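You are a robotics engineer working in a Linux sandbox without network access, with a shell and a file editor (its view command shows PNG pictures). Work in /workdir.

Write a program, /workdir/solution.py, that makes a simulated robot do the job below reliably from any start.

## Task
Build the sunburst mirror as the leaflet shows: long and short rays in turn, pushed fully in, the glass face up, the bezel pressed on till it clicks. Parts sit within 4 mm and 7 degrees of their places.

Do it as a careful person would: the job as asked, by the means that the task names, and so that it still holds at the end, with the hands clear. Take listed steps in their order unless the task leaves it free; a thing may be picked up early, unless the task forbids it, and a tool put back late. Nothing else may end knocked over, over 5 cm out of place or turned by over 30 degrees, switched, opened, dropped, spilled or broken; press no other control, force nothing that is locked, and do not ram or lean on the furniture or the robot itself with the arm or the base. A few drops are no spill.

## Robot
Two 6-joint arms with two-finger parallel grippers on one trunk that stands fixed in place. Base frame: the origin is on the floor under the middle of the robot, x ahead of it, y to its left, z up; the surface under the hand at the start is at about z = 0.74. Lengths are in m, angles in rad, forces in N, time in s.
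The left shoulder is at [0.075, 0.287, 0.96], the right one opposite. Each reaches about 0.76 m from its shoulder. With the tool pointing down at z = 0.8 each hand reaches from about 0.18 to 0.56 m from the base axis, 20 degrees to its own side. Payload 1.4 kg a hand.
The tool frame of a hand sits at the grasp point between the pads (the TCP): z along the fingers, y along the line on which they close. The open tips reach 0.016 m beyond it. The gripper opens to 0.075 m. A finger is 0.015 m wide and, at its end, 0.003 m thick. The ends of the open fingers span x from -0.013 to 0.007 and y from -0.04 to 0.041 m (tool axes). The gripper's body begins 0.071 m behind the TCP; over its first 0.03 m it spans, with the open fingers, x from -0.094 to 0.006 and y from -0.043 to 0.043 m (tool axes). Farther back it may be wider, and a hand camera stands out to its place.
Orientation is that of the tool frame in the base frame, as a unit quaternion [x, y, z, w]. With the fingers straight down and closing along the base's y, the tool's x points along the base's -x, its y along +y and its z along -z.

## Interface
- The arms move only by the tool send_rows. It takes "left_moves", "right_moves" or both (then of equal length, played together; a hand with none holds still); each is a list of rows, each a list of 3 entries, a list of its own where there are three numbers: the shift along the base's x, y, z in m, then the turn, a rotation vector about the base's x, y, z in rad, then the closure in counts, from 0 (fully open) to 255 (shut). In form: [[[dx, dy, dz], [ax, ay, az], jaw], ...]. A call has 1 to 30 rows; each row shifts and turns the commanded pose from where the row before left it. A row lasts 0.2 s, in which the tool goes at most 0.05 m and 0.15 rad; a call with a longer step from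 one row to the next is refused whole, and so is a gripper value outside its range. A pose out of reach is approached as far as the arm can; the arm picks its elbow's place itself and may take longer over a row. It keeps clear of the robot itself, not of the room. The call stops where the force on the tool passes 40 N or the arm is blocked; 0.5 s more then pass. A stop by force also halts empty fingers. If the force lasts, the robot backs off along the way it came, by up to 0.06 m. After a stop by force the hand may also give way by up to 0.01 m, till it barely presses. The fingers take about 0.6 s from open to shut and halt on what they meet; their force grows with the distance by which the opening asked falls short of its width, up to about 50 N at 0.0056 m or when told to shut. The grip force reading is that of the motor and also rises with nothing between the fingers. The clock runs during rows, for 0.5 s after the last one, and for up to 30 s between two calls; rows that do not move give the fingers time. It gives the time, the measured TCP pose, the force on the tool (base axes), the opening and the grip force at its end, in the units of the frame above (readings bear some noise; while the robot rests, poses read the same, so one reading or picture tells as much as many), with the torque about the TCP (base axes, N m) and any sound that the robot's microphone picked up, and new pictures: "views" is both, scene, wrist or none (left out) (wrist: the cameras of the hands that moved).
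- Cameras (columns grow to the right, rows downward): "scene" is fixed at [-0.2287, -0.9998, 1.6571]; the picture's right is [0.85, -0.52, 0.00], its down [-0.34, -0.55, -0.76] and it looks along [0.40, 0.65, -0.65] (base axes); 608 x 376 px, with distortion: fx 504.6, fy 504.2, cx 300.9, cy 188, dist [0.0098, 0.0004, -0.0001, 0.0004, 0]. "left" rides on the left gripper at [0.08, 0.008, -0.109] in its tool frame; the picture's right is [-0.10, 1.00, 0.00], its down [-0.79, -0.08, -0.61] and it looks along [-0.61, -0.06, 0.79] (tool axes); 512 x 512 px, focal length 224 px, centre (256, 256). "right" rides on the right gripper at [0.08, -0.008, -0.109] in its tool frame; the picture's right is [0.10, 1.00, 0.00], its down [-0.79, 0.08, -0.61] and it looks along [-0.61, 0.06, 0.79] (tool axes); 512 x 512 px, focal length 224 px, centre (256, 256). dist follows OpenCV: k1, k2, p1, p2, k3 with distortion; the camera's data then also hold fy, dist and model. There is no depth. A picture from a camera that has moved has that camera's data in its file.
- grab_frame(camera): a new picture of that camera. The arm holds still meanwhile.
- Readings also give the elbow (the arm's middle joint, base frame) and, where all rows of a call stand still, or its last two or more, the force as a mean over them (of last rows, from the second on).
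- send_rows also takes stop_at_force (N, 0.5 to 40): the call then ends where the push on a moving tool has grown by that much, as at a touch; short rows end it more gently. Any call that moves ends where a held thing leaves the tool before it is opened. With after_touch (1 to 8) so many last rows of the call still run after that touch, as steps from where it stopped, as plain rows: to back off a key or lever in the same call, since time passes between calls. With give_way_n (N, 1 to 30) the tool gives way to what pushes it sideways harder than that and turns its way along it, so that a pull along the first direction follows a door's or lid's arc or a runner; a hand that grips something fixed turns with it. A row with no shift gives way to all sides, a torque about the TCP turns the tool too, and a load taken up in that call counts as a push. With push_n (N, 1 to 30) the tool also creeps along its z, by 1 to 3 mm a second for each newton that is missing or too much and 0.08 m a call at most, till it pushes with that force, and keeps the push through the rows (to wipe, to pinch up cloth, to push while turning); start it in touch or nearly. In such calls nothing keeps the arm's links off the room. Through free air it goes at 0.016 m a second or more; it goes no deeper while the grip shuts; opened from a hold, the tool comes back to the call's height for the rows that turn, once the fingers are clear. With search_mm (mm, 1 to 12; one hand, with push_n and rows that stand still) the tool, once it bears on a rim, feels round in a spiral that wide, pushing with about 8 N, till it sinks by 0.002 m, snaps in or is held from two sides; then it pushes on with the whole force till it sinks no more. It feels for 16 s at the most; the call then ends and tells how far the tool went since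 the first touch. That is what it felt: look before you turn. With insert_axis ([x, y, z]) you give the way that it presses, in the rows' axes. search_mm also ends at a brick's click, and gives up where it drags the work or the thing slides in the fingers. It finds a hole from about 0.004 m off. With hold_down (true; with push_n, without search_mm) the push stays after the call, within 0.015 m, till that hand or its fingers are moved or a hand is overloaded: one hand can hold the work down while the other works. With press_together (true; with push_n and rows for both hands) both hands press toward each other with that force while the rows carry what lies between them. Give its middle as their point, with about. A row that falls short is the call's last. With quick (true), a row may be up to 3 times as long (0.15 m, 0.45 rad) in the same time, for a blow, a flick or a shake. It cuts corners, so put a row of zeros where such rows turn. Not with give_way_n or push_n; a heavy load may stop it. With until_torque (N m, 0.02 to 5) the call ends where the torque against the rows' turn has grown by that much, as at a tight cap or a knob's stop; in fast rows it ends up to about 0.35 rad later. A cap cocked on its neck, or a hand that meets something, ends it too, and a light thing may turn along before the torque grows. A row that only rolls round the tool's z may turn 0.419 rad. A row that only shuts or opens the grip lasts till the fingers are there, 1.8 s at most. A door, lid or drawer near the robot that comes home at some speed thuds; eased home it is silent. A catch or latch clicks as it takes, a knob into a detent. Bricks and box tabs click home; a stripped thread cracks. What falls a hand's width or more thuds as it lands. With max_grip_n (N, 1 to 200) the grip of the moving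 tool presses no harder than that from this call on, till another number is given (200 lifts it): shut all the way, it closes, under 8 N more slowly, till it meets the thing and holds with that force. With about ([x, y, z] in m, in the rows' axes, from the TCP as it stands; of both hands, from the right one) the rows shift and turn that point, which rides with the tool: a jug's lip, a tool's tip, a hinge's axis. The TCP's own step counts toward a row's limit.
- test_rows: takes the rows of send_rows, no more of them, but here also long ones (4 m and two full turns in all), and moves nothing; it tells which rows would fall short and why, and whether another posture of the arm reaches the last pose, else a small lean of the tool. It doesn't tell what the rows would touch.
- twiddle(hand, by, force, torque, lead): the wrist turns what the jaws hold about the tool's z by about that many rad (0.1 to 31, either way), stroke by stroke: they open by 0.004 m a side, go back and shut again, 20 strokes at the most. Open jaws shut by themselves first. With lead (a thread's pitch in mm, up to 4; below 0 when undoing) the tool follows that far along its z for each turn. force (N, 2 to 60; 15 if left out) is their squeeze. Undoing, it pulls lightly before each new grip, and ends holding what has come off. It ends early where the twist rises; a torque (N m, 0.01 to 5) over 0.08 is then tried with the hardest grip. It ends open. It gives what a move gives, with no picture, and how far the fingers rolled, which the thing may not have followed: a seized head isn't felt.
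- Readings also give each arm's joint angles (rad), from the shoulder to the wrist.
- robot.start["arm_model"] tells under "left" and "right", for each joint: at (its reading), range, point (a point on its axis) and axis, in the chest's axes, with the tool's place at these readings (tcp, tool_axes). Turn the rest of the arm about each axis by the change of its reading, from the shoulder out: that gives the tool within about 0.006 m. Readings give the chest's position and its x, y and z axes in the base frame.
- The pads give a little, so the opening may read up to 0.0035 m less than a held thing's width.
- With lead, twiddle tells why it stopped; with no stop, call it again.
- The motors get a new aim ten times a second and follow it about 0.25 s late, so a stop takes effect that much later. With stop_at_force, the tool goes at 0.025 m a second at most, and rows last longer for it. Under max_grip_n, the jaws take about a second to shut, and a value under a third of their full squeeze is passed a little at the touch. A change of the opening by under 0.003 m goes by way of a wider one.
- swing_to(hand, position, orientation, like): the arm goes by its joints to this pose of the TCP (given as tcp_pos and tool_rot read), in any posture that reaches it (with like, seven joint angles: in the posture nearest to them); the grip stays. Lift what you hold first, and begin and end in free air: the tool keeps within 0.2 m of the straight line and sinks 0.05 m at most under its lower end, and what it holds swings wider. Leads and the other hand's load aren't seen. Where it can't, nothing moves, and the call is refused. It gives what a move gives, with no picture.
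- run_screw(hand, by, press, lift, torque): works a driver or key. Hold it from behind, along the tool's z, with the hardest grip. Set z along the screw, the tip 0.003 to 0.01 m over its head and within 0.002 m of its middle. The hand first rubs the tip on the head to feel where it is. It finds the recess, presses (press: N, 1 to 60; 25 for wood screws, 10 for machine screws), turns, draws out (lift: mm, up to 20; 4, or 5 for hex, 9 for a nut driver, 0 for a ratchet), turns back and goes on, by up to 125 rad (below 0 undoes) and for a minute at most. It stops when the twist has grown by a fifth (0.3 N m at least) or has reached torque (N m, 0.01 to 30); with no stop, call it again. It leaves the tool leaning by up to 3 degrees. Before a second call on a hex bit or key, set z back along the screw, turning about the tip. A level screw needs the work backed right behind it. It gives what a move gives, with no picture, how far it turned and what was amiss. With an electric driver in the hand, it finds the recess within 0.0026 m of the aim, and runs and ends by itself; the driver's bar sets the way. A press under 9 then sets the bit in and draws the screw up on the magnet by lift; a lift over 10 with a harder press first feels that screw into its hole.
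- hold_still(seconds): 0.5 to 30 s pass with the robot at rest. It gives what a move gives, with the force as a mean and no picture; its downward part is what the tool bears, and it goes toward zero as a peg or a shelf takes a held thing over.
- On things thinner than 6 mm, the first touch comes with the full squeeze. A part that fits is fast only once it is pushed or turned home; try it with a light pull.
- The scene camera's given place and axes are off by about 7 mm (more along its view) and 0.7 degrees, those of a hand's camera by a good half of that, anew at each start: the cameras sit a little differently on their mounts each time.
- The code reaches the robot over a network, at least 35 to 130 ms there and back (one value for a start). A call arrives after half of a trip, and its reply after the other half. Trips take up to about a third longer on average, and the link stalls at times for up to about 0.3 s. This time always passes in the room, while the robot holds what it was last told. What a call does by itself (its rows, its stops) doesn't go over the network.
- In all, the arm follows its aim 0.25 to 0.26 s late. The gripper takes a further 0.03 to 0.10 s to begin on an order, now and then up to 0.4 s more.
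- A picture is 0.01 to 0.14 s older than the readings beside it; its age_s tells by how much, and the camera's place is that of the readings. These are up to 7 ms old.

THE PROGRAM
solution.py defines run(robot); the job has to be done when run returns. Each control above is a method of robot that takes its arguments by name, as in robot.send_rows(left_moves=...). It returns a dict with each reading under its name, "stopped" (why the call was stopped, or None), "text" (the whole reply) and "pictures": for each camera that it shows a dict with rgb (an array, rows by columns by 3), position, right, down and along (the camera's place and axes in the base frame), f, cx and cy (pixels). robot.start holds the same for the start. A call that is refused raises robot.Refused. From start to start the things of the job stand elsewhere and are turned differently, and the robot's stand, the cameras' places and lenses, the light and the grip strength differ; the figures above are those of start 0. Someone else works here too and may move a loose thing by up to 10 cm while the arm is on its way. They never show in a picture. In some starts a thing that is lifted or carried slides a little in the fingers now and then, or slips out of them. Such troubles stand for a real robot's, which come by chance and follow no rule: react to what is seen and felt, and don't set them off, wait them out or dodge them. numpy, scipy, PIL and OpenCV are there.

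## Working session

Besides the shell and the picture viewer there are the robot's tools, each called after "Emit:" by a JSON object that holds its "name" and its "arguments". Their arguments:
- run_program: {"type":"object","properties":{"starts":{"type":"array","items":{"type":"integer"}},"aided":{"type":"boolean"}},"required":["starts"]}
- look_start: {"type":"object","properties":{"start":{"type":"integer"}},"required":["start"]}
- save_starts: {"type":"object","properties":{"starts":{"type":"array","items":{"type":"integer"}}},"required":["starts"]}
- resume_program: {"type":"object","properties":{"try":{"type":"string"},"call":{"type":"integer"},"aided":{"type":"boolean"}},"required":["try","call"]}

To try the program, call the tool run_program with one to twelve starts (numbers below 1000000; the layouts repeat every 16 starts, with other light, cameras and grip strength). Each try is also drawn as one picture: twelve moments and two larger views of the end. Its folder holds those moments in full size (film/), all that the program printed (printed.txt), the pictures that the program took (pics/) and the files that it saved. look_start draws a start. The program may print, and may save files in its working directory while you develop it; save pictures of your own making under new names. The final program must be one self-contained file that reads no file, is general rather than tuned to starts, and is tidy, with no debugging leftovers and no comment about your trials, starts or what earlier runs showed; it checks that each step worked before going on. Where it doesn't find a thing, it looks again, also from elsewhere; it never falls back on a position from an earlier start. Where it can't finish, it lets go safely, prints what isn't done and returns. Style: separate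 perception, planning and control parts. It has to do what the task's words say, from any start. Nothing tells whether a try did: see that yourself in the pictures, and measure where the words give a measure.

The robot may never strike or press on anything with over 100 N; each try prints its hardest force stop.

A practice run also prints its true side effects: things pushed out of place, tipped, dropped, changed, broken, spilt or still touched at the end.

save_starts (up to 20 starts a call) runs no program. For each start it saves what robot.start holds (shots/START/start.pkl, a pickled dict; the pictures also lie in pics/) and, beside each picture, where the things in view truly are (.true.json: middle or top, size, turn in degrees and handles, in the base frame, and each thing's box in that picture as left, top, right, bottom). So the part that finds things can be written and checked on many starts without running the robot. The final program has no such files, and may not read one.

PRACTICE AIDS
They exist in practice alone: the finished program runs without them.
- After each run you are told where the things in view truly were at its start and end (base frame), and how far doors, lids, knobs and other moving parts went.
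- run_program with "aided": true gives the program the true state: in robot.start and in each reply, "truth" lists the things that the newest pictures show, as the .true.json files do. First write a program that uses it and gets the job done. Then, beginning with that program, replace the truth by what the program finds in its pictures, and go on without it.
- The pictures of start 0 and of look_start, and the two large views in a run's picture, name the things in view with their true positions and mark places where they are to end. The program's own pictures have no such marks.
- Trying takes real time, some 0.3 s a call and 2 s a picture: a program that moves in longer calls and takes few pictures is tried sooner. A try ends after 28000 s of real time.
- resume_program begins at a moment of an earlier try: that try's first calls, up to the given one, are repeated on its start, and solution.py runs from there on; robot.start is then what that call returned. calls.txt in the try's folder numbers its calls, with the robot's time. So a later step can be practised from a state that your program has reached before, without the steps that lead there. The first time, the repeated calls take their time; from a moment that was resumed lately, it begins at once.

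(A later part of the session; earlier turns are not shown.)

```bash
cd /workdir; ls -la . src dev runs | head -120; cat src/p0_base.py
```

```text
.:
total 48
drwxr-xr-x  8 agent agent  4096 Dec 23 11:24 .
drwxr-xr-x 22 root  root   4096 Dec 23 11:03 ..
drwxr-xr-x  2 agent agent  4096 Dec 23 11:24 dev
drwxr-xr-x  2 agent agent  4096 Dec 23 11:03 pics
drwxr-xr-x 21 agent agent  4096 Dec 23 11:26 runs
drwxr-xr-x 34 agent agent  4096 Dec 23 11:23 shots
-rw-r--r--  1 agent agent 12849 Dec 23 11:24 solution.py
drwxr-xr-x  2 agent agent  4096 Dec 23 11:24 src
drwxr-xr-x  3 agent agent  4096 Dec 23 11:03 start0

dev:
total 55392
drwxr-xr-x 2 agent agent     4096 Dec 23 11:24 .
drwxr-xr-x 8 agent agent     4096 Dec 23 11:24 ..
-rw-r--r-- 1 agent agent      606 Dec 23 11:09 a1.py
-rw-r--r-- 1 agent agent     1143 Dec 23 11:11 a2.py
-rw-r--r-- 1 agent agent      683 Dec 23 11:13 a3.py
-rw-r--r-- 1 agent agent      860 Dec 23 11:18 a4.py
-rw-r--r-- 1 agent agent      668 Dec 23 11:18 a5.py
-rw-r--r-- 1 agent agent      323 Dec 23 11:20 a6.py
-rw-r--r-- 1 agent agent     1040 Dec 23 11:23 a7.py
-rw-r--r-- 1 agent agent 25938596 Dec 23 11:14 cal0.pkl
-rw-r--r-- 1 agent agent     3051 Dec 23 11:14 cal0.py
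-rw-r--r-- 1 agent agent 25127191 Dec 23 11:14 cal1.pkl
-rw-r--r-- 1 agent agent     2132 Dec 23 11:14 cal1.py
-rw-r--r-- 1 agent agent     1604 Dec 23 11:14 cal2.py
-rw-r--r-- 1 agent agent     1960 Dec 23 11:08 explib.py
-rw-r--r-- 1 agent agent     1265 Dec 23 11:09 kin.py
-rw-r--r-- 1 agent agent   127773 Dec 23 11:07 layouts.png
-rw-r--r-- 1 agent agent     1855 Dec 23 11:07 layouts.py
-rw-r--r-- 1 agent agent   478833 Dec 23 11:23 m.jpg
-rw-r--r-- 1 agent agent  3947363 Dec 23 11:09 m.png
-rw-r--r-- 1 agent agent   275975 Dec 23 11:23 m2.jpg
-rw-r--r-- 1 agent agent      743 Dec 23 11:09 mont.py
-rw-r--r-- 1 agent agent   740845 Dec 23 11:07 scenes.jpg
-rw-r--r-- 1 agent agent      580 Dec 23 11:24 t_survey.py
-rw-r--r-- 1 agent agent     2592 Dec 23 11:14 vis0.py

runs:
total 84
drwxr-xr-x 21 agent agent 4096 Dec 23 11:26 .
drwxr-xr-x  8 agent agent 4096 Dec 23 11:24 ..
drwxr-xr-x  3 agent agent 4096 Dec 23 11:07 002_start1
drwxr-xr-x  4 agent agent 4096 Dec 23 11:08 003_start0
drwxr-xr-x  4 agent agent 4096 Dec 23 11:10 004_start0
drwxr-xr-x  4 agent agent 4096 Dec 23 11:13 005_start0
drwxr-xr-x  4 agent agent 4096 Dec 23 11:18 006_start0
drwxr-xr-x  4 agent agent 4096 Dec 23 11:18 006_start18
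drwxr-xr-x  4 agent agent 4096 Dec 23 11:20 007_start18
drwxr-xr-x  4 agent agent 4096 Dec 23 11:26 009_start0
drwxr-xr-x  4 agent agent 4096 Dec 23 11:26 009_start1
drwxr-xr-x  4 agent agent 4096 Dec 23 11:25 009_start10
drwxr-xr-x  4 agent agent 4096 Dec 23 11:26 009_start11
drwxr-xr-x  4 agent agent 4096 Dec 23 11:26 009_start2
drwxr-xr-x  4 agent agent 4096 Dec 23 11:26 009_start3
drwxr-xr-x  4 agent agent 4096 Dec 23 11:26 009_start4
drwxr-xr-x  4 agent agent 4096 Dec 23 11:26 009_start5
drwxr-xr-x  4 agent agent 4096 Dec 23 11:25 009_start6
drwxr-xr-x  4 agent agent 4096 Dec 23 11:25 009_start7
drwxr-xr-x  4 agent agent 4096 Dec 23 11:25 009_start8
drwxr-xr-x  4 agent agent 4096 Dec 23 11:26 009_start9

src:
total 28
drwxr-xr-x 2 agent agent 4096 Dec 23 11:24 .
drwxr-xr-x 8 agent agent 4096 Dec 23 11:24 ..
-rw-r--r-- 1 agent agent 6553 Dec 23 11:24 p0_base.py
-rw-r--r-- 1 agent agent  959 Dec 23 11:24 p2_planning.py
-rw-r--r-- 1 agent agent 4757 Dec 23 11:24 p3_control.py
"""Builds the sunburst mirror: six long rays, six short rays, the glass, the bezel."""
from dataclasses import dataclass, field

import cv2
import numpy as np
from scipy import ndimage
from scipy.optimize import least_squares, nnls
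from scipy.spatial.transform import Rotation

# ======================================================================================
# Geometry of the parts and of the robot
# ======================================================================================
# Poses are 4 x 4 matrices in the base frame. The frame of a hand lies between the ends of
# its fingers: x points away from the hand's camera and z points up the fingers.
# The frame of a ray lies at the middle of its shoulder, with x towards its point.
# The frame of a round part lies at the middle of its underside.

TABLE_Z = 0.74
SIDES = {"left": 1, "right": -1}

HUB_RADIUS, HUB_TOP = 0.064, 0.022
SOCKETS, SOCKET_Z = 12, 0.011
SOCKET_STEP = 2 * np.pi / SOCKETS
BLADE = {"long": 0.0782, "short": 0.0502}
TENON, RAY_WIDTH, RAY_THICKNESS = 0.0208, 0.017, 0.012
MIRROR_RADIUS, MIRROR_TOP = 0.029, 0.014
BEZEL_RADIUS, BEZEL_BORE, BEZEL_TOP = 0.047, 0.024, 0.025

FULL_OPENING = 0.075
ROW_SECONDS = 0.2


class Failure(Exception):
    """A step did not work."""


def pose(position=(0, 0, 0), turn=(0, 0, 0)):
    """The pose with this position and rotation vector."""
    matrix = np.eye(4)
    matrix[:3, :3] = cv2.Rodrigues(np.asarray(turn, float))[0]
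    matrix[:3, 3] = position
    return matrix


def level_pose(xy, height, yaw):
    """The upright pose at a height above the table."""
    return pose((xy[0], xy[1], TABLE_Z + height), (0, 0, yaw))


def inverse(matrix):
    return np.linalg.inv(matrix)


def transform(matrix, points):
    return np.asarray(points) @ matrix[:3, :3].T + matrix[:3, 3]


def raised(matrix, height):
    return pose((0, 0, height)) @ matrix


def twist_between(start, end):
    """Shift and rotation vector, in base axes, that lead from one pose to another."""
    turn = Rotation.from_matrix(end[..., :3, :3] @ np.swapaxes(start[..., :3, :3], -1, -2))
    return np.concatenate([end[..., :3, 3] - start[..., :3, 3], turn.as_rotvec()], axis=-1)


def twisted(start, twist):
    end = pose(turn=twist[3:]) @ start
    end[:3, 3] = start[:3, 3] + twist[:3]
    return end


def yaw_of(matrix):
    return np.arctan2(matrix[1, 0] - matrix[0, 1], matrix[0, 0] + matrix[1, 1])


def heading(angle):
    return np.array([np.cos(angle), np.sin(angle)])


def wrap(angle, period=2 * np.pi):
    return (angle + period / 2) % period - period / 2


def length(vector):
    return np.linalg.norm(vector, axis=-1)


HAND_IN_TOOL = pose((-0.002, 0, 0.016), (0, np.pi, 0))
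WRIST_IN_HAND = np.array([0.042, 0.0, 0.0])


class Chain:
    """The kinematics of one arm, with the errors that calibration finds in its joints."""

    JOINTS = [0, 1, 3, 4, 5, 6]
    MARGINS = np.array([0.1, 0.1, 0.45, 0.09, 0.1, 0.08])
    ERROR_SPREAD = np.array([0.025, 0.035, 0.035, 0.04, 0.025, 0.025, 0.02, 0.02, 0.02])

    def __init__(self, start, side):
        model = start["arm_model"][side]
        chest, chest_axes = np.array(start["chest position"]), np.array(start["chest axes"])
        self.sign = SIDES[side]
        self.zero = np.array(model["at"])[self.JOINTS]
        self.low, self.high = np.array(model["range"])[self.JOINTS].T
        self.points = np.array(model["point"])[self.JOINTS] @ chest_axes + chest
        axes = np.array(model["axis"])[self.JOINTS] @ chest_axes
        self.axes = axes / length(axes)[:, None]
        self.skews = np.cross(np.eye(3), self.axes[:, None])
        tool_turn = Rotation.from_matrix((np.array(model["tool_axes"]) @ chest_axes).T)
        self.hand = pose(model["tcp"] @ chest_axes + chest, tool_turn.as_rotvec()) @ HAND_IN_TOOL
        self.shoulder = self.points[0, :2]
        self.errors = np.zeros(len(self.ERROR_SPREAD))

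    def nominal(self, angles):
        """Hand pose and Jacobian of the faultless arm, for one or many sets of angles."""
        change = (angles - self.zero)[..., None, None]
        turns = np.eye(3) + np.sin(change) * self.skews + (1 - np.cos(change)) * (self.skews @ self.skews)
        steps = np.zeros(angles.shape + (4, 4))
        steps[..., :3, :3], steps[..., 3, 3] = turns, 1
        steps[..., :3, 3] = self.points - (turns @ self.points[..., None])[..., 0]
        for joint in range(1, 6):
            steps[..., joint, :, :] = steps[..., joint - 1, :, :] @ steps[..., joint, :, :]
        hand = steps[..., 5, :, :] @ self.hand
        axes = (steps[..., :3, :3] @ self.axes[..., None])[..., 0]
        points = (steps[..., :3, :3] @ self.points[..., None])[..., 0] + steps[..., :3, 3]
        columns = np.concatenate([np.cross(axes, hand[..., None, :3, 3] - points), axes], axis=-1)
        return hand, np.swapaxes(columns, -1, -2)

    def _offsets(self, angles):
        """How far the links stand from the motors' readings: fixed errors plus sag."""
        offsets = np.broadcast_to(self.errors[:6], angles.shape).copy()
        offsets[..., 1:4] += self.errors[6:] * np.sin(np.cumsum(angles[..., 1:4], axis=-1))
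        return offsets

    def forward(self, angles):
        return self.nominal(angles + self._offsets(angles))[0]

    def jacobian(self, angles):
        return self.nominal(angles + self._offsets(angles))[1]

    def solve(self, hands):
        """Motor angles for one or many hand poses, and the room (rad) left to the limits."""
        wrist = hands[..., :2, 3] + hands[..., :2, :3] @ (WRIST_IN_HAND + (0, 0, 0.18)) - self.shoulder
        azimuth = np.arctan2(wrist[..., 1], wrist[..., 0])
        yaw = np.arctan2(-hands[..., 0, 1], hands[..., 1, 1])
        angles = np.zeros(azimuth.shape + (6,)) + (0, 0.7, 1.6, 0.85, np.pi / 2, 0)
        angles[..., 0], angles[..., 5] = -self.sign * azimuth, self.sign * wrap(yaw - azimuth)
        for _ in range(16):
            reached, jacobian = self.nominal(angles + self._offsets(angles))
            miss = twist_between(reached, hands)
            if np.abs(miss).max() < 1e-5:
                break
            across = np.swapaxes(jacobian, -1, -2)
            step = np.linalg.solve(across @ jacobian + 1e-5 * np.eye(6), across @ miss[..., None])[..., 0]
            angles = angles + step / np.maximum(1, np.abs(step).max(axis=-1, keepdims=True) / 0.4)
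        room = np.minimum(angles - self.low - self.MARGINS, self.high - np.minimum(self.MARGINS, 0.1) - angles)
        return angles, np.where(np.abs(miss).max(axis=-1) < 1e-3, room.min(axis=-1), -1.0)
```

```bash
cd /workdir; cat src/p2_planning.py src/p3_control.py dev/t_survey.py
```

```text
# ======================================================================================
# Planning
# ======================================================================================

def straight_path(chain, start, hand, speed):
    """Joint goals, one per row, that take the wrist straight to a hand pose; None if out of reach."""
    end, room = chain.solve(hand)
    if room < -0.03:
        return None
    first = chain.forward(start)
    distance = max(length(hand[:3, 3] - first[:3, 3]), 0.3 * np.abs(end - start)[4:].max())
    shares = np.linspace(0, 1, int(distance / (speed * ROW_SECONDS)) + 2)[1:, None]
    blend = start + shares * (end - start)
    hands = chain.forward(blend)
    wrists = (1 - shares) * transform(first, WRIST_IN_HAND) + shares * transform(hand, WRIST_IN_HAND)
    hands[:, :3, 3] = wrists - hands[:, :3, :3] @ WRIST_IN_HAND
    path, room = chain.solve(hands)
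    return np.where(room[:, None] > -0.03, path, blend)


# ======================================================================================
# Control
# ======================================================================================

class Arm:
    """Drives one arm in joint space. Friction makes each joint stop short of its aim, so the
    aim leads the goal by an amount that is learnt for each joint and direction."""

    WRIST_LAG = np.array([0, 0, 0, 0.2, 0.2, 0.2])
    STIFFNESS = np.array([80.0, 80.0, 80.0, 10.0, 10.0, 10.0])

    def __init__(self, robot, side):
        self.robot, self.side, self.sign = robot, side, SIDES[side]
        self.chain = Chain(robot.start, side)
        self.leads = np.array([[-0.007, -0.024, -0.019, -0.011, -0.012, -0.012],
                               [0.006, 0.020, 0.011, 0.013, 0.012, 0.012]])
        self.aim, self.goal = self.chain.zero.copy(), self.chain.zero.copy()
        self.direction = np.zeros(6)
        self.opening = FULL_OPENING
        self._read(robot.start)

    def _read(self, reply):
        self.reply = reply
        self.angles = np.array(reply[self.side + "_joint angles"])[Chain.JOINTS]
        self.width = reply[self.side + "_grip_width"]
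        self.force = np.array(reply.get(self.side + "_mean force", reply[self.side + "_contact_force"]))

    @property
    def hand(self):
        return self.chain.forward(self.angles)

    def _tool(self, angles):
        return self.chain.nominal(angles)[0] @ inverse(HAND_IN_TOOL)

    def _lead(self):
        return self.leads.mean(axis=0) + self.direction * (self.leads[1] - self.leads[0]) / 2

    def _send(self, aims, look=False, **options):
        """Sends the motors through these aims, one row each unless a step is too long."""
        jaw = float(np.clip(255 * (1 - self.opening / FULL_OPENING), 0, 255))
        rows = []
        for aim in np.clip(aims, self.chain.low + 0.04, self.chain.high - 0.04):
            step = twist_between(self._tool(self.aim), self._tool(aim))
            count = int(max(length(step[:3]) / 0.049, length(step[3:]) / 0.148)) + 1
            rows += [[(step[:3] / count).tolist(), (step[3:] / count).tolist(), jaw]] * count
            self.aim = aim
        for first in range(0, len(rows), 30):
            views = {"views": "wrist"} if look and first + 30 >= len(rows) else {}
            self._read(self.robot.send_rows(**{self.side + "_moves": rows[first:first + 30]}, **views, **options))
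            trouble = self.reply["stopped"] or next((key for key in self.reply if "out of reach" in key), None)
            if trouble:
                self._rest_here()
                raise Failure(f"the {self.side} arm stopped: {trouble}")

    def _rest_here(self):
        """A stop leaves the aim unknown; this sets it to where the arm is."""
        self.aim = np.clip(self.angles, self.chain.low + 0.05, self.chain.high - 0.05)
        self.goal, self.direction = self.aim.copy(), np.zeros(6)
        tool = self._tool(self.aim)
        try:
            self._read(self.robot.swing_to(hand=self.side, position=tool[:3, 3].tolist(),
                                           orientation=Rotation.from_matrix(tool[:3, :3]).as_quat().tolist(),
                                           like=self.reply[self.side + "_joint angles"]))
        except self.robot.Refused:
            pass

    def follow(self, path, force=(0, 0, 0), dwell=1, look=False, learn=True, **options):
        """Moves through joint goals, one per row, pushing with this force (N) at the fingertips."""
        aims, start = [], self.goal
        for goal in path:
            change = goal - self.goal
            self.direction = np.clip(self.direction + change / 0.0015, -1, 1)
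            self.goal = goal
            rest = goal + self._lead() + self.chain.jacobian(goal)[:3].T @ force / self.STIFFNESS
            aims.append(rest + self.WRIST_LAG * change / ROW_SECONDS)
        self._send(aims + [rest] * max(dwell, 1), look, **options)
        if learn and not np.any(force):
            slid = (np.abs(self.direction) == 1) & (np.abs(self.goal - start) > 0.02)
            for joint in np.flatnonzero(slid):
                shortfall = np.clip(self.goal[joint] - self.angles[joint], -0.008, 0.008)
                self.leads[int(self.direction[joint] > 0), joint] += 0.4 * shortfall

    def move(self, *hands, speed=0.2, **options):
        """Takes the hand along straight lines through these poses."""
        path, angles = [], self.goal
        for hand in hands:
            leg = straight_path(self.chain, angles, hand, speed)
            if leg is None:
                raise Failure(f"the {self.side} arm cannot reach {hand[:3, 3].round(3)}")
            path.extend(leg)
            angles = leg[-1]
        self.follow(path, **options)

import pickle
def run(robot):
    arms={s:Arm(robot,s) for s in SIDES}; log=[]
    def P(a,x,y,h,yaw,pitch): return level_pose((x,a.sign*y),h,a.sign*np.radians(yaw))@pose(turn=(0,-np.radians(pitch),0))
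    for a in arms.values(): a.move(P(a,.27,.36,.17,0,0))
    for a in arms.values():
        for v in ((.28,.14,.18,-15,0),(.39,.10,.17,-25,20),(.38,.16,.15,-95,5),(.39,.38,.17,10,20),(.37,.36,.16,85,5)):
            a.move(P(a,*v),look=True,dwell=3); log.append((a.side,a.reply))
        a.move(P(a,.27,.36,.17,0,0))
    pickle.dump((robot.start,log),open('survey.pkl','wb'))
```

```bash
cd /workdir; cat dev/vis0.py dev/cal0.py dev/layouts.py dev/mont.py
```

```text
import numpy as np, cv2
from scipy.spatial.transform import Rotation as Rot
from scipy import ndimage
from scipy.optimize import least_squares
def T(R=None,p=None):
    M=np.eye(4)
    if R is not None:M[:3,:3]=R
    if p is not None:M[:3,3]=p
    return M
def ex(v): return T(Rot.from_rotvec(v[3:]).as_matrix(),v[:3])
def ap(M,P): return P@M[:3,:3].T+M[:3,3]
def flat(x,y,z,a): return ex(np.array([x,y,z,0,0,a]))
def campose(p): return T(Rot.from_matrix(np.array([p['right'],p['down'],p['along']]).T).as_matrix(),p['position'])
F=224.5;C=255.5
def proj(P,f=None,c=None): return P[...,:2]/np.maximum(P[...,2:],1e-3)*(f or F)+(C if c is None else c)
def feats(rgb):
    a=rgb.astype(np.float32);r,g,b=a[...,0],a[...,1],a[...,2];s=a.max(2)+15
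    return dict(teal=(np.minimum(g,b)-r)/s,gold=(g-b-np.maximum(0,r-g*1.35)-np.maximum(0,g-r))/s,hub=-np.sqrt(g/255))
def ray_solids(L,w0=.008,w1=.0085,xw=.55,wt=.0015,tw=.005,th=.004,tl=.019,h=.006):
    b=[(x,s*w,t*h) for x,w in((0,w0),(xw*L,w1),(L,wt)) for s in(1,-1) for t in(1,-1)]
    n=[(x,s*(tw-c),t*(th-c)) for x,c in((0,0),(-tl+.0015,0),(-tl,.001)) for s in(1,-1) for t in(1,-1)]
    return [np.array(b),np.array(n)]
def cyl(r,z0,z1,n=90):
    a=np.arange(n)*2*np.pi/n
    return [np.vstack([np.c_[r*np.cos(a),r*np.sin(a),np.full(n,z)] for z in(z0,z1)])]
def outline(solids,M,step=2.5):
    uv=[proj(ap(M,s)) for s in solids];H=[cv2.convexHull(u.astype(np.float32),returnPoints=False)[:,0] for u in uv]
    out=[];off=0
    for k,(u,h) in enumerate(zip(uv,H)):
        cen=u[h].mean(0)
        for i,j in zip(h,np.roll(h,-1)):
            d=u[j]-u[i];l=np.hypot(*d)
            n=int(l/step+.5)
            if n==0 or l>600:continue
            nn=np.array([d[1],-d[0]])/l
            if nn@(u[i]-cen)<0:nn=-nn
            for t in (np.arange(n)+.5)/n:
                q=u[i]+t*d
                if q.min()<6 or q.max()>505:continue
                if any(cv2.pointPolygonTest(uv[m][H[m]].astype(np.float32),tuple(map(float,q)),True)>-1.5 for m in range(len(uv)) if m!=k):continue
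                out.append((off+i,off+j,t,*q,*nn))
        off+=len(u)
    return np.array(out).reshape(-1,7)
def edges(img,uv,n,R=4,minc=.1):
    s=np.arange(-R-2,R+2.01,.5)
    P=uv[:,None]+n[:,None]*s[None,:,None]
    v=ndimage.map_coordinates(img,[P[...,1],P[...,0]],order=1,mode='nearest')
    g=v[:,:-2]-v[:,2:];ss=s[1:-1]
    k=np.argmax(g[:,3:-3],1)+3;idx=k[:,None]+np.arange(-3,4)
    w=np.maximum(np.take_along_axis(g,idx,1),0);c=w.sum(1)/2
    w=np.maximum(w-.2*w.max(1,keepdims=True),0)
    d=(w*ss[idx]).sum(1)/(w.sum(1)+1e-9)
    return d,c>minc
import pickle,sys
sys.path.insert(0,'/workdir/dev')
from vis0 import *
np.set_printoptions(suppress=True,linewidth=200,precision=2)
def objs(truth):
    O=[]
    for t in truth:
        x,y,z=t['centre'];a=np.radians(t['yaw'])
        if 'ray' in t['name']:
            L=t['size'][0]-.019
            O.append(('gold' if 'gold' in t['name'] else 'teal',ray_solids(L),flat(x,y,.746,a)@T(p=[.019-t['size'][0]/2,0,0])))
        elif 'hub' in t['name']:O.append(('hub',cyl(.064,0,.022),flat(x,y,.74,a)))
    return O
def locate(p,O):
    Tc=campose(p);ft=feats(p['rgb'])
    dark=ndimage.binary_dilation((p['rgb'].max(2)<90)&(p['rgb'][...,0].astype(int)-p['rgb'][...,2]<6)&(ft['teal']<.1),iterations=4)
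    blobs={}
    for k,th in(('gold',.3),('teal',.15)):
        n,l,st,ce=cv2.connectedComponentsWithStats((ft[k]>th).astype(np.uint8));blobs[k]=ce[1:][st[1:,4]>60]
    A=[];B=[]
    for k,S,M in O:
        if k=='hub' or not len(blobs[k]):continue
        c=ap(M,np.array([S[0][:,0].max()*.3,0,0]));pc=ap(np.linalg.inv(Tc),c);u=proj(pc)
        d=np.linalg.norm(blobs[k]-u,axis=1)
        if d.min()<30:A.append(c);B.append(blobs[k][d.argmin()])
    if len(A)>1:
        A=np.array(A);B=np.array(B)
        v=least_squares(lambda v:np.r_[(proj(ap(np.linalg.inv(Tc@ex(v)),A))-B).ravel()/2,v[:3]/.006,v[3:]/.06],np.zeros(6),loss='soft_l1').x;Tc=Tc@ex(v)
    for R in(14,8,4,2,2):
        obs=[]
        for i,(k,S,M) in enumerate(O):
            Mc=np.linalg.inv(Tc)@M
            if ap(Mc,np.vstack(S))[:,2].min()<.02 or np.linalg.norm(Mc[:3,3])>.45:continue
            o=outline(S,Mc)
            if not len(o):continue
            d,ok=edges(ft[k],o[:,3:5],o[:,5:7],R);ok&=~dark[o[:,4].astype(int),o[:,3].astype(int)]
            o[:,3:5]+=o[:,5:7]*d[:,None]
            if ok.sum()>8:obs.append((i,o[ok]))
        if not obs:return None
        P=np.vstack([ap(O[i][2],np.vstack(O[i][1])[o[:,0].astype(int)]*(1-o[:,2:3])+np.vstack(O[i][1])[o[:,1].astype(int)]*o[:,2:3]) for i,o in obs]);o=np.vstack([o for i,o in obs])
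        s=least_squares(lambda v:np.r_[((proj(ap(np.linalg.inv(Tc@ex(v)),P))-o[:,3:5])*o[:,5:7]).sum(1),v*20],np.zeros(6),loss='cauchy',f_scale=R/4);Tc=Tc@ex(s.x)
    return Tc,obs,np.median(abs(s.fun))
if __name__=='__main__':
    V=[]
    for f in sys.argv[2:]:
        L=pickle.load(open(f,'rb'));O=objs(L[0][2]['truth'])
        for tag,c,r in L:
            if tag not in('cal','side','own','start','gold','hub'):continue
            for h,p in r['pictures'].items():
                if h=='scene':continue
                res=locate(p,O)
                if res is None:continue
                Tc,obs,e=res;T0=campose(p)
                tcp=ap(Tc@np.linalg.inv(T0),np.array(r[h+'_tcp_pos']))-r[h+'_tcp_pos']
                print(tag,h[0],len(obs),'e %.2f'%e,'cam',(Tc-T0)[:3,3]*1e3,'tcp',tcp*1e3,'rot',np.degrees(Rot.from_matrix(Tc[:3,:3]@T0[:3,:3].T).as_rotvec()),np.array(r[h+'_joint angles']))
                V.append(dict(tag=tag,h=h,Tc=Tc,obs=obs,e=e,r=r,c=c))
    pickle.dump((O,V,L[0][2]),open(sys.argv[1],'wb'))
import json,pickle,glob,numpy as np,cv2
def things(s):
    out=[]
    for c in ['scene','left','right']:
        for t in json.load(open(f'/workdir/shots/{s}/pics/000_{c}.true.json'))['things']:
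            if not any(o['name']==t['name'] and o.get('centre')==t.get('centre') for o in out): out.append(t)
    return out
if __name__=='__main__':
    tiles=[];sc=[]
    for s in range(16):
        T=things(s)
        im=np.full((300,480,3),255,np.uint8)
        P=lambda x,y:(int(240-y*300),int(290-x*300))
        for r in (0.56,):
            for sy in (.3,-.3): cv2.circle(im,P(.06,sy),int(.5*300),(200,200,200))
        names={}
        for t in T:
            names[t['name']]=names.get(t['name'],0)+1
            x,y,_=t['centre'];a=np.radians(t['yaw']);L=t['size'][0]/2
            if 'ray' in t['name'] or 'leaf' in t['name']:
                col=(0,170,220) if 'gold' in t['name'] else (160,160,0) if 'teal' in t['name'] else (0,0,0)
                cv2.arrowedLine(im,P(x-L*np.cos(a),y-L*np.sin(a)),P(x+L*np.cos(a),y+L*np.sin(a)),col,2)
            else:
                cv2.circle(im,P(x,y),int(L*300),{'mirror hub':(20,50,100),'round mirror':(128,128,128)}.get(t['name'],(0,170,220)),2)
        cv2.putText(im,str(s),(5,20),0,.7,(0,0,0),2);cv2.rectangle(im,(0,0),(479,299),(0,0,0))
        tiles.append(im)
        print(s,names)
        for t in T:
            if 'ray' not in t['name']: print('   ',{k:v for k,v in t.items() if k!='box'})
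        print('   ',set((t['name'],tuple(t['size']),t['tilt']) for t in T if 'ray' in t['name']))
        sc.append(cv2.imread(f'/workdir/shots/{s}/pics/000_scene.png'))
    cv2.imwrite('/workdir/dev/layouts.png',np.vstack([np.hstack(tiles[i*4:i*4+4]) for i in range(4)]))
    cv2.imwrite('/workdir/dev/scenes.jpg',cv2.resize(np.vstack([np.hstack(sc[i*4:i*4+4]) for i in range(4)]),None,fx=.82,fy=.82))
import sys,cv2,numpy as np
out,cols,scale=sys.argv[1],int(sys.argv[2]),float(sys.argv[3])
ims=[]
for f in sys.argv[4:]:
    crop=None
    if ':' in f: f,c=f.split(':'); crop=list(map(int,c.split(',')))
    im=cv2.imread(f)
    if crop: im=im[crop[1]:crop[3],crop[0]:crop[2]]
    im=cv2.resize(im,None,fx=scale,fy=scale,interpolation=cv2.INTER_CUBIC if scale>1 else cv2.INTER_AREA)
    cv2.putText(im,f.split('/')[-1][:-4],(3,14),0,.5,(0,0,255),1)
    ims.append(im)
H=max(i.shape[0] for i in ims);W=max(i.shape[1] for i in ims)
ims=[cv2.copyMakeBorder(i,0,H-i.shape[0],0,W-i.shape[1],0) for i in ims]
while len(ims)%cols: ims.append(np.zeros_like(ims[0]))
cv2.imwrite(out,np.vstack([np.hstack(ims[i:i+cols]) for i in range(0,len(ims),cols)]))
```

View /workdir/dev/layouts.png

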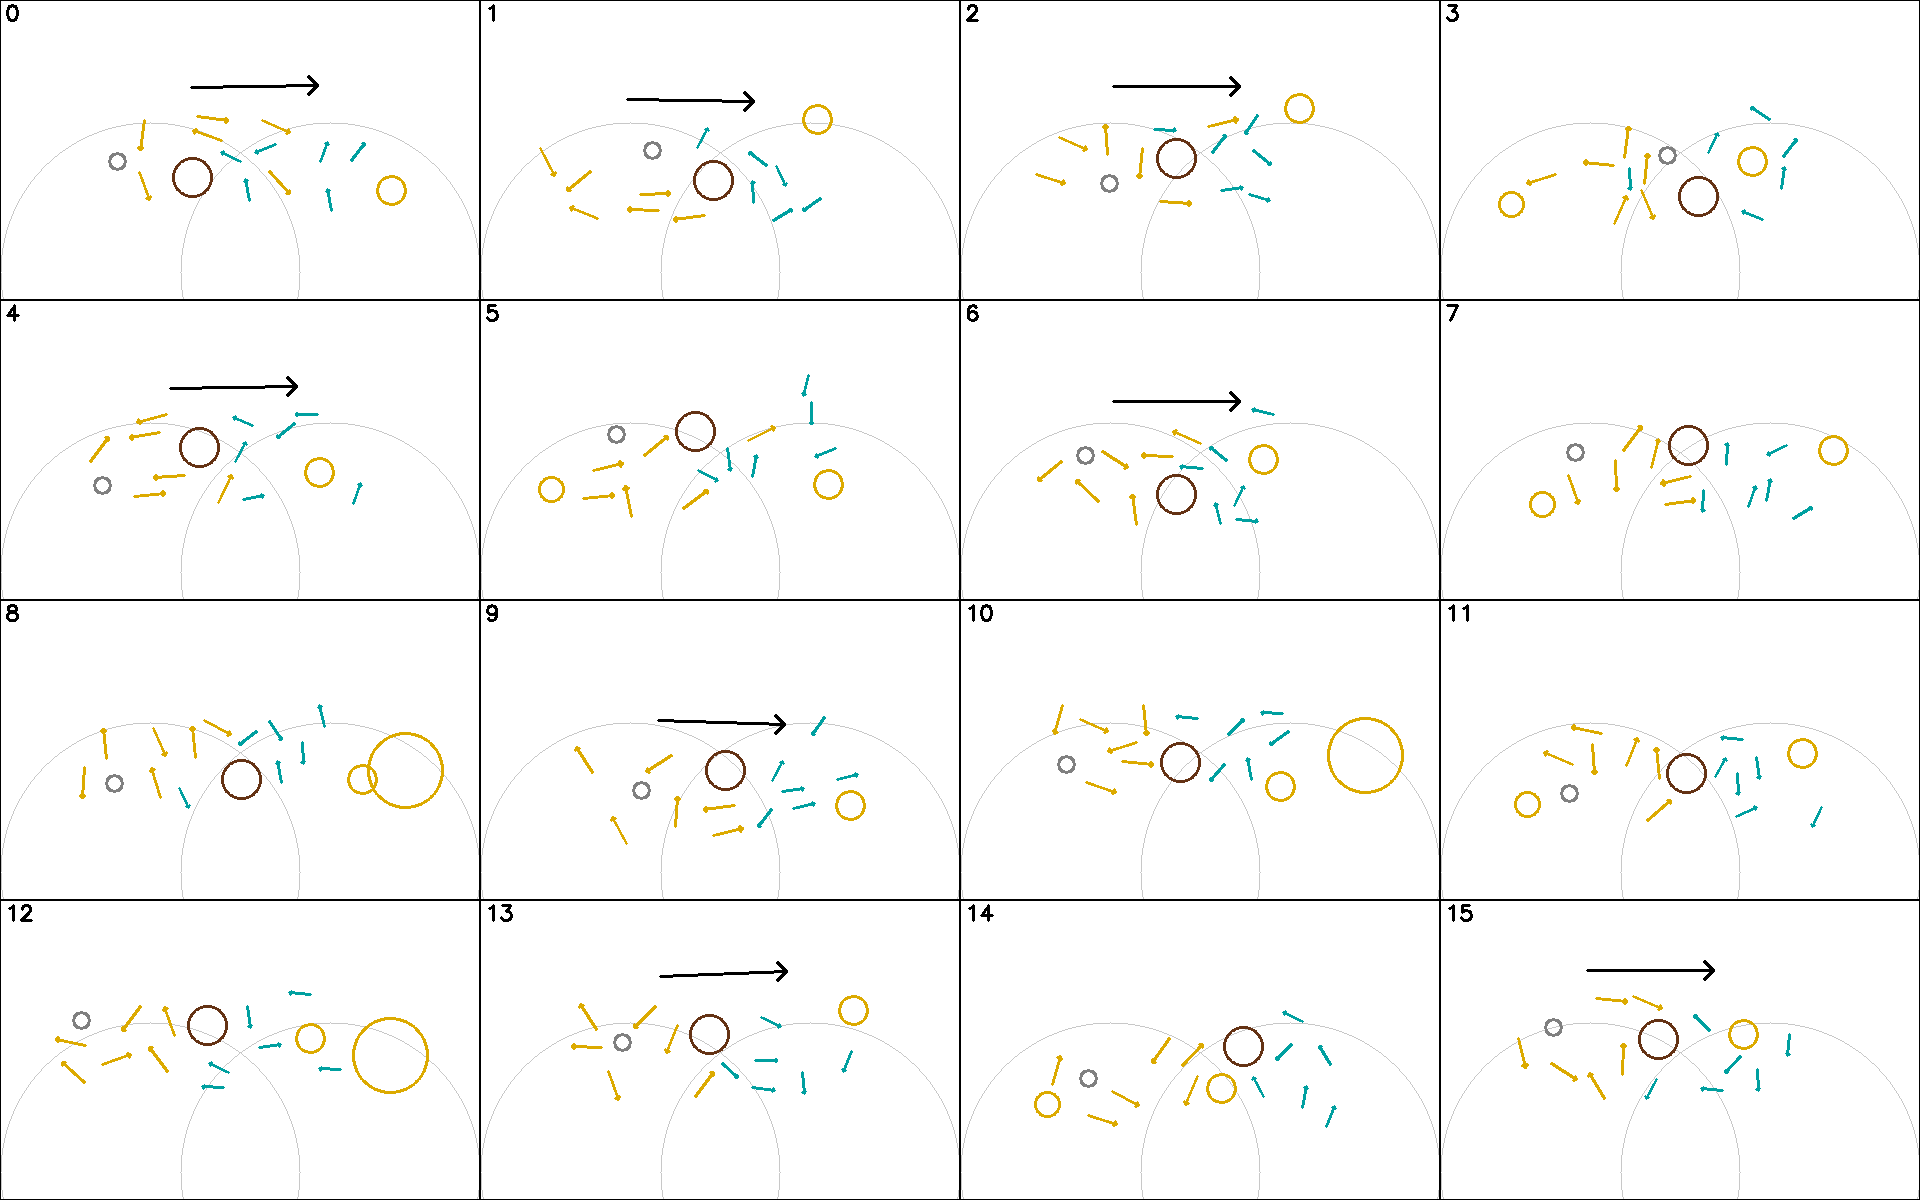

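```bash
cd /workdir; ls runs/009_start0 runs/009_start0/pics; python3 dev/mont.py dev/m.jpg 4 0.9 $(ls runs/009_start0/pics/*_left.png runs/009_start0/pics/*_right.png)
```

```text
runs/009_start0:
calls.txt
film
film.png
pics
printed.txt
solution.py
survey.pkl

runs/009_start0/pics:
000_left.json
000_left.png
000_right.json
000_right.png
000_scene.json
000_scene.png
003_left.json
003_left.png
005_left.json
005_left.png
006_left.json
006_left.png
008_left.json
008_left.png
009_left.json
009_left.png
012_right.json
012_right.png
014_right.json
014_right.png
015_right.json
015_right.png
017_right.json
017_right.png
018_right.json
018_right.png
```

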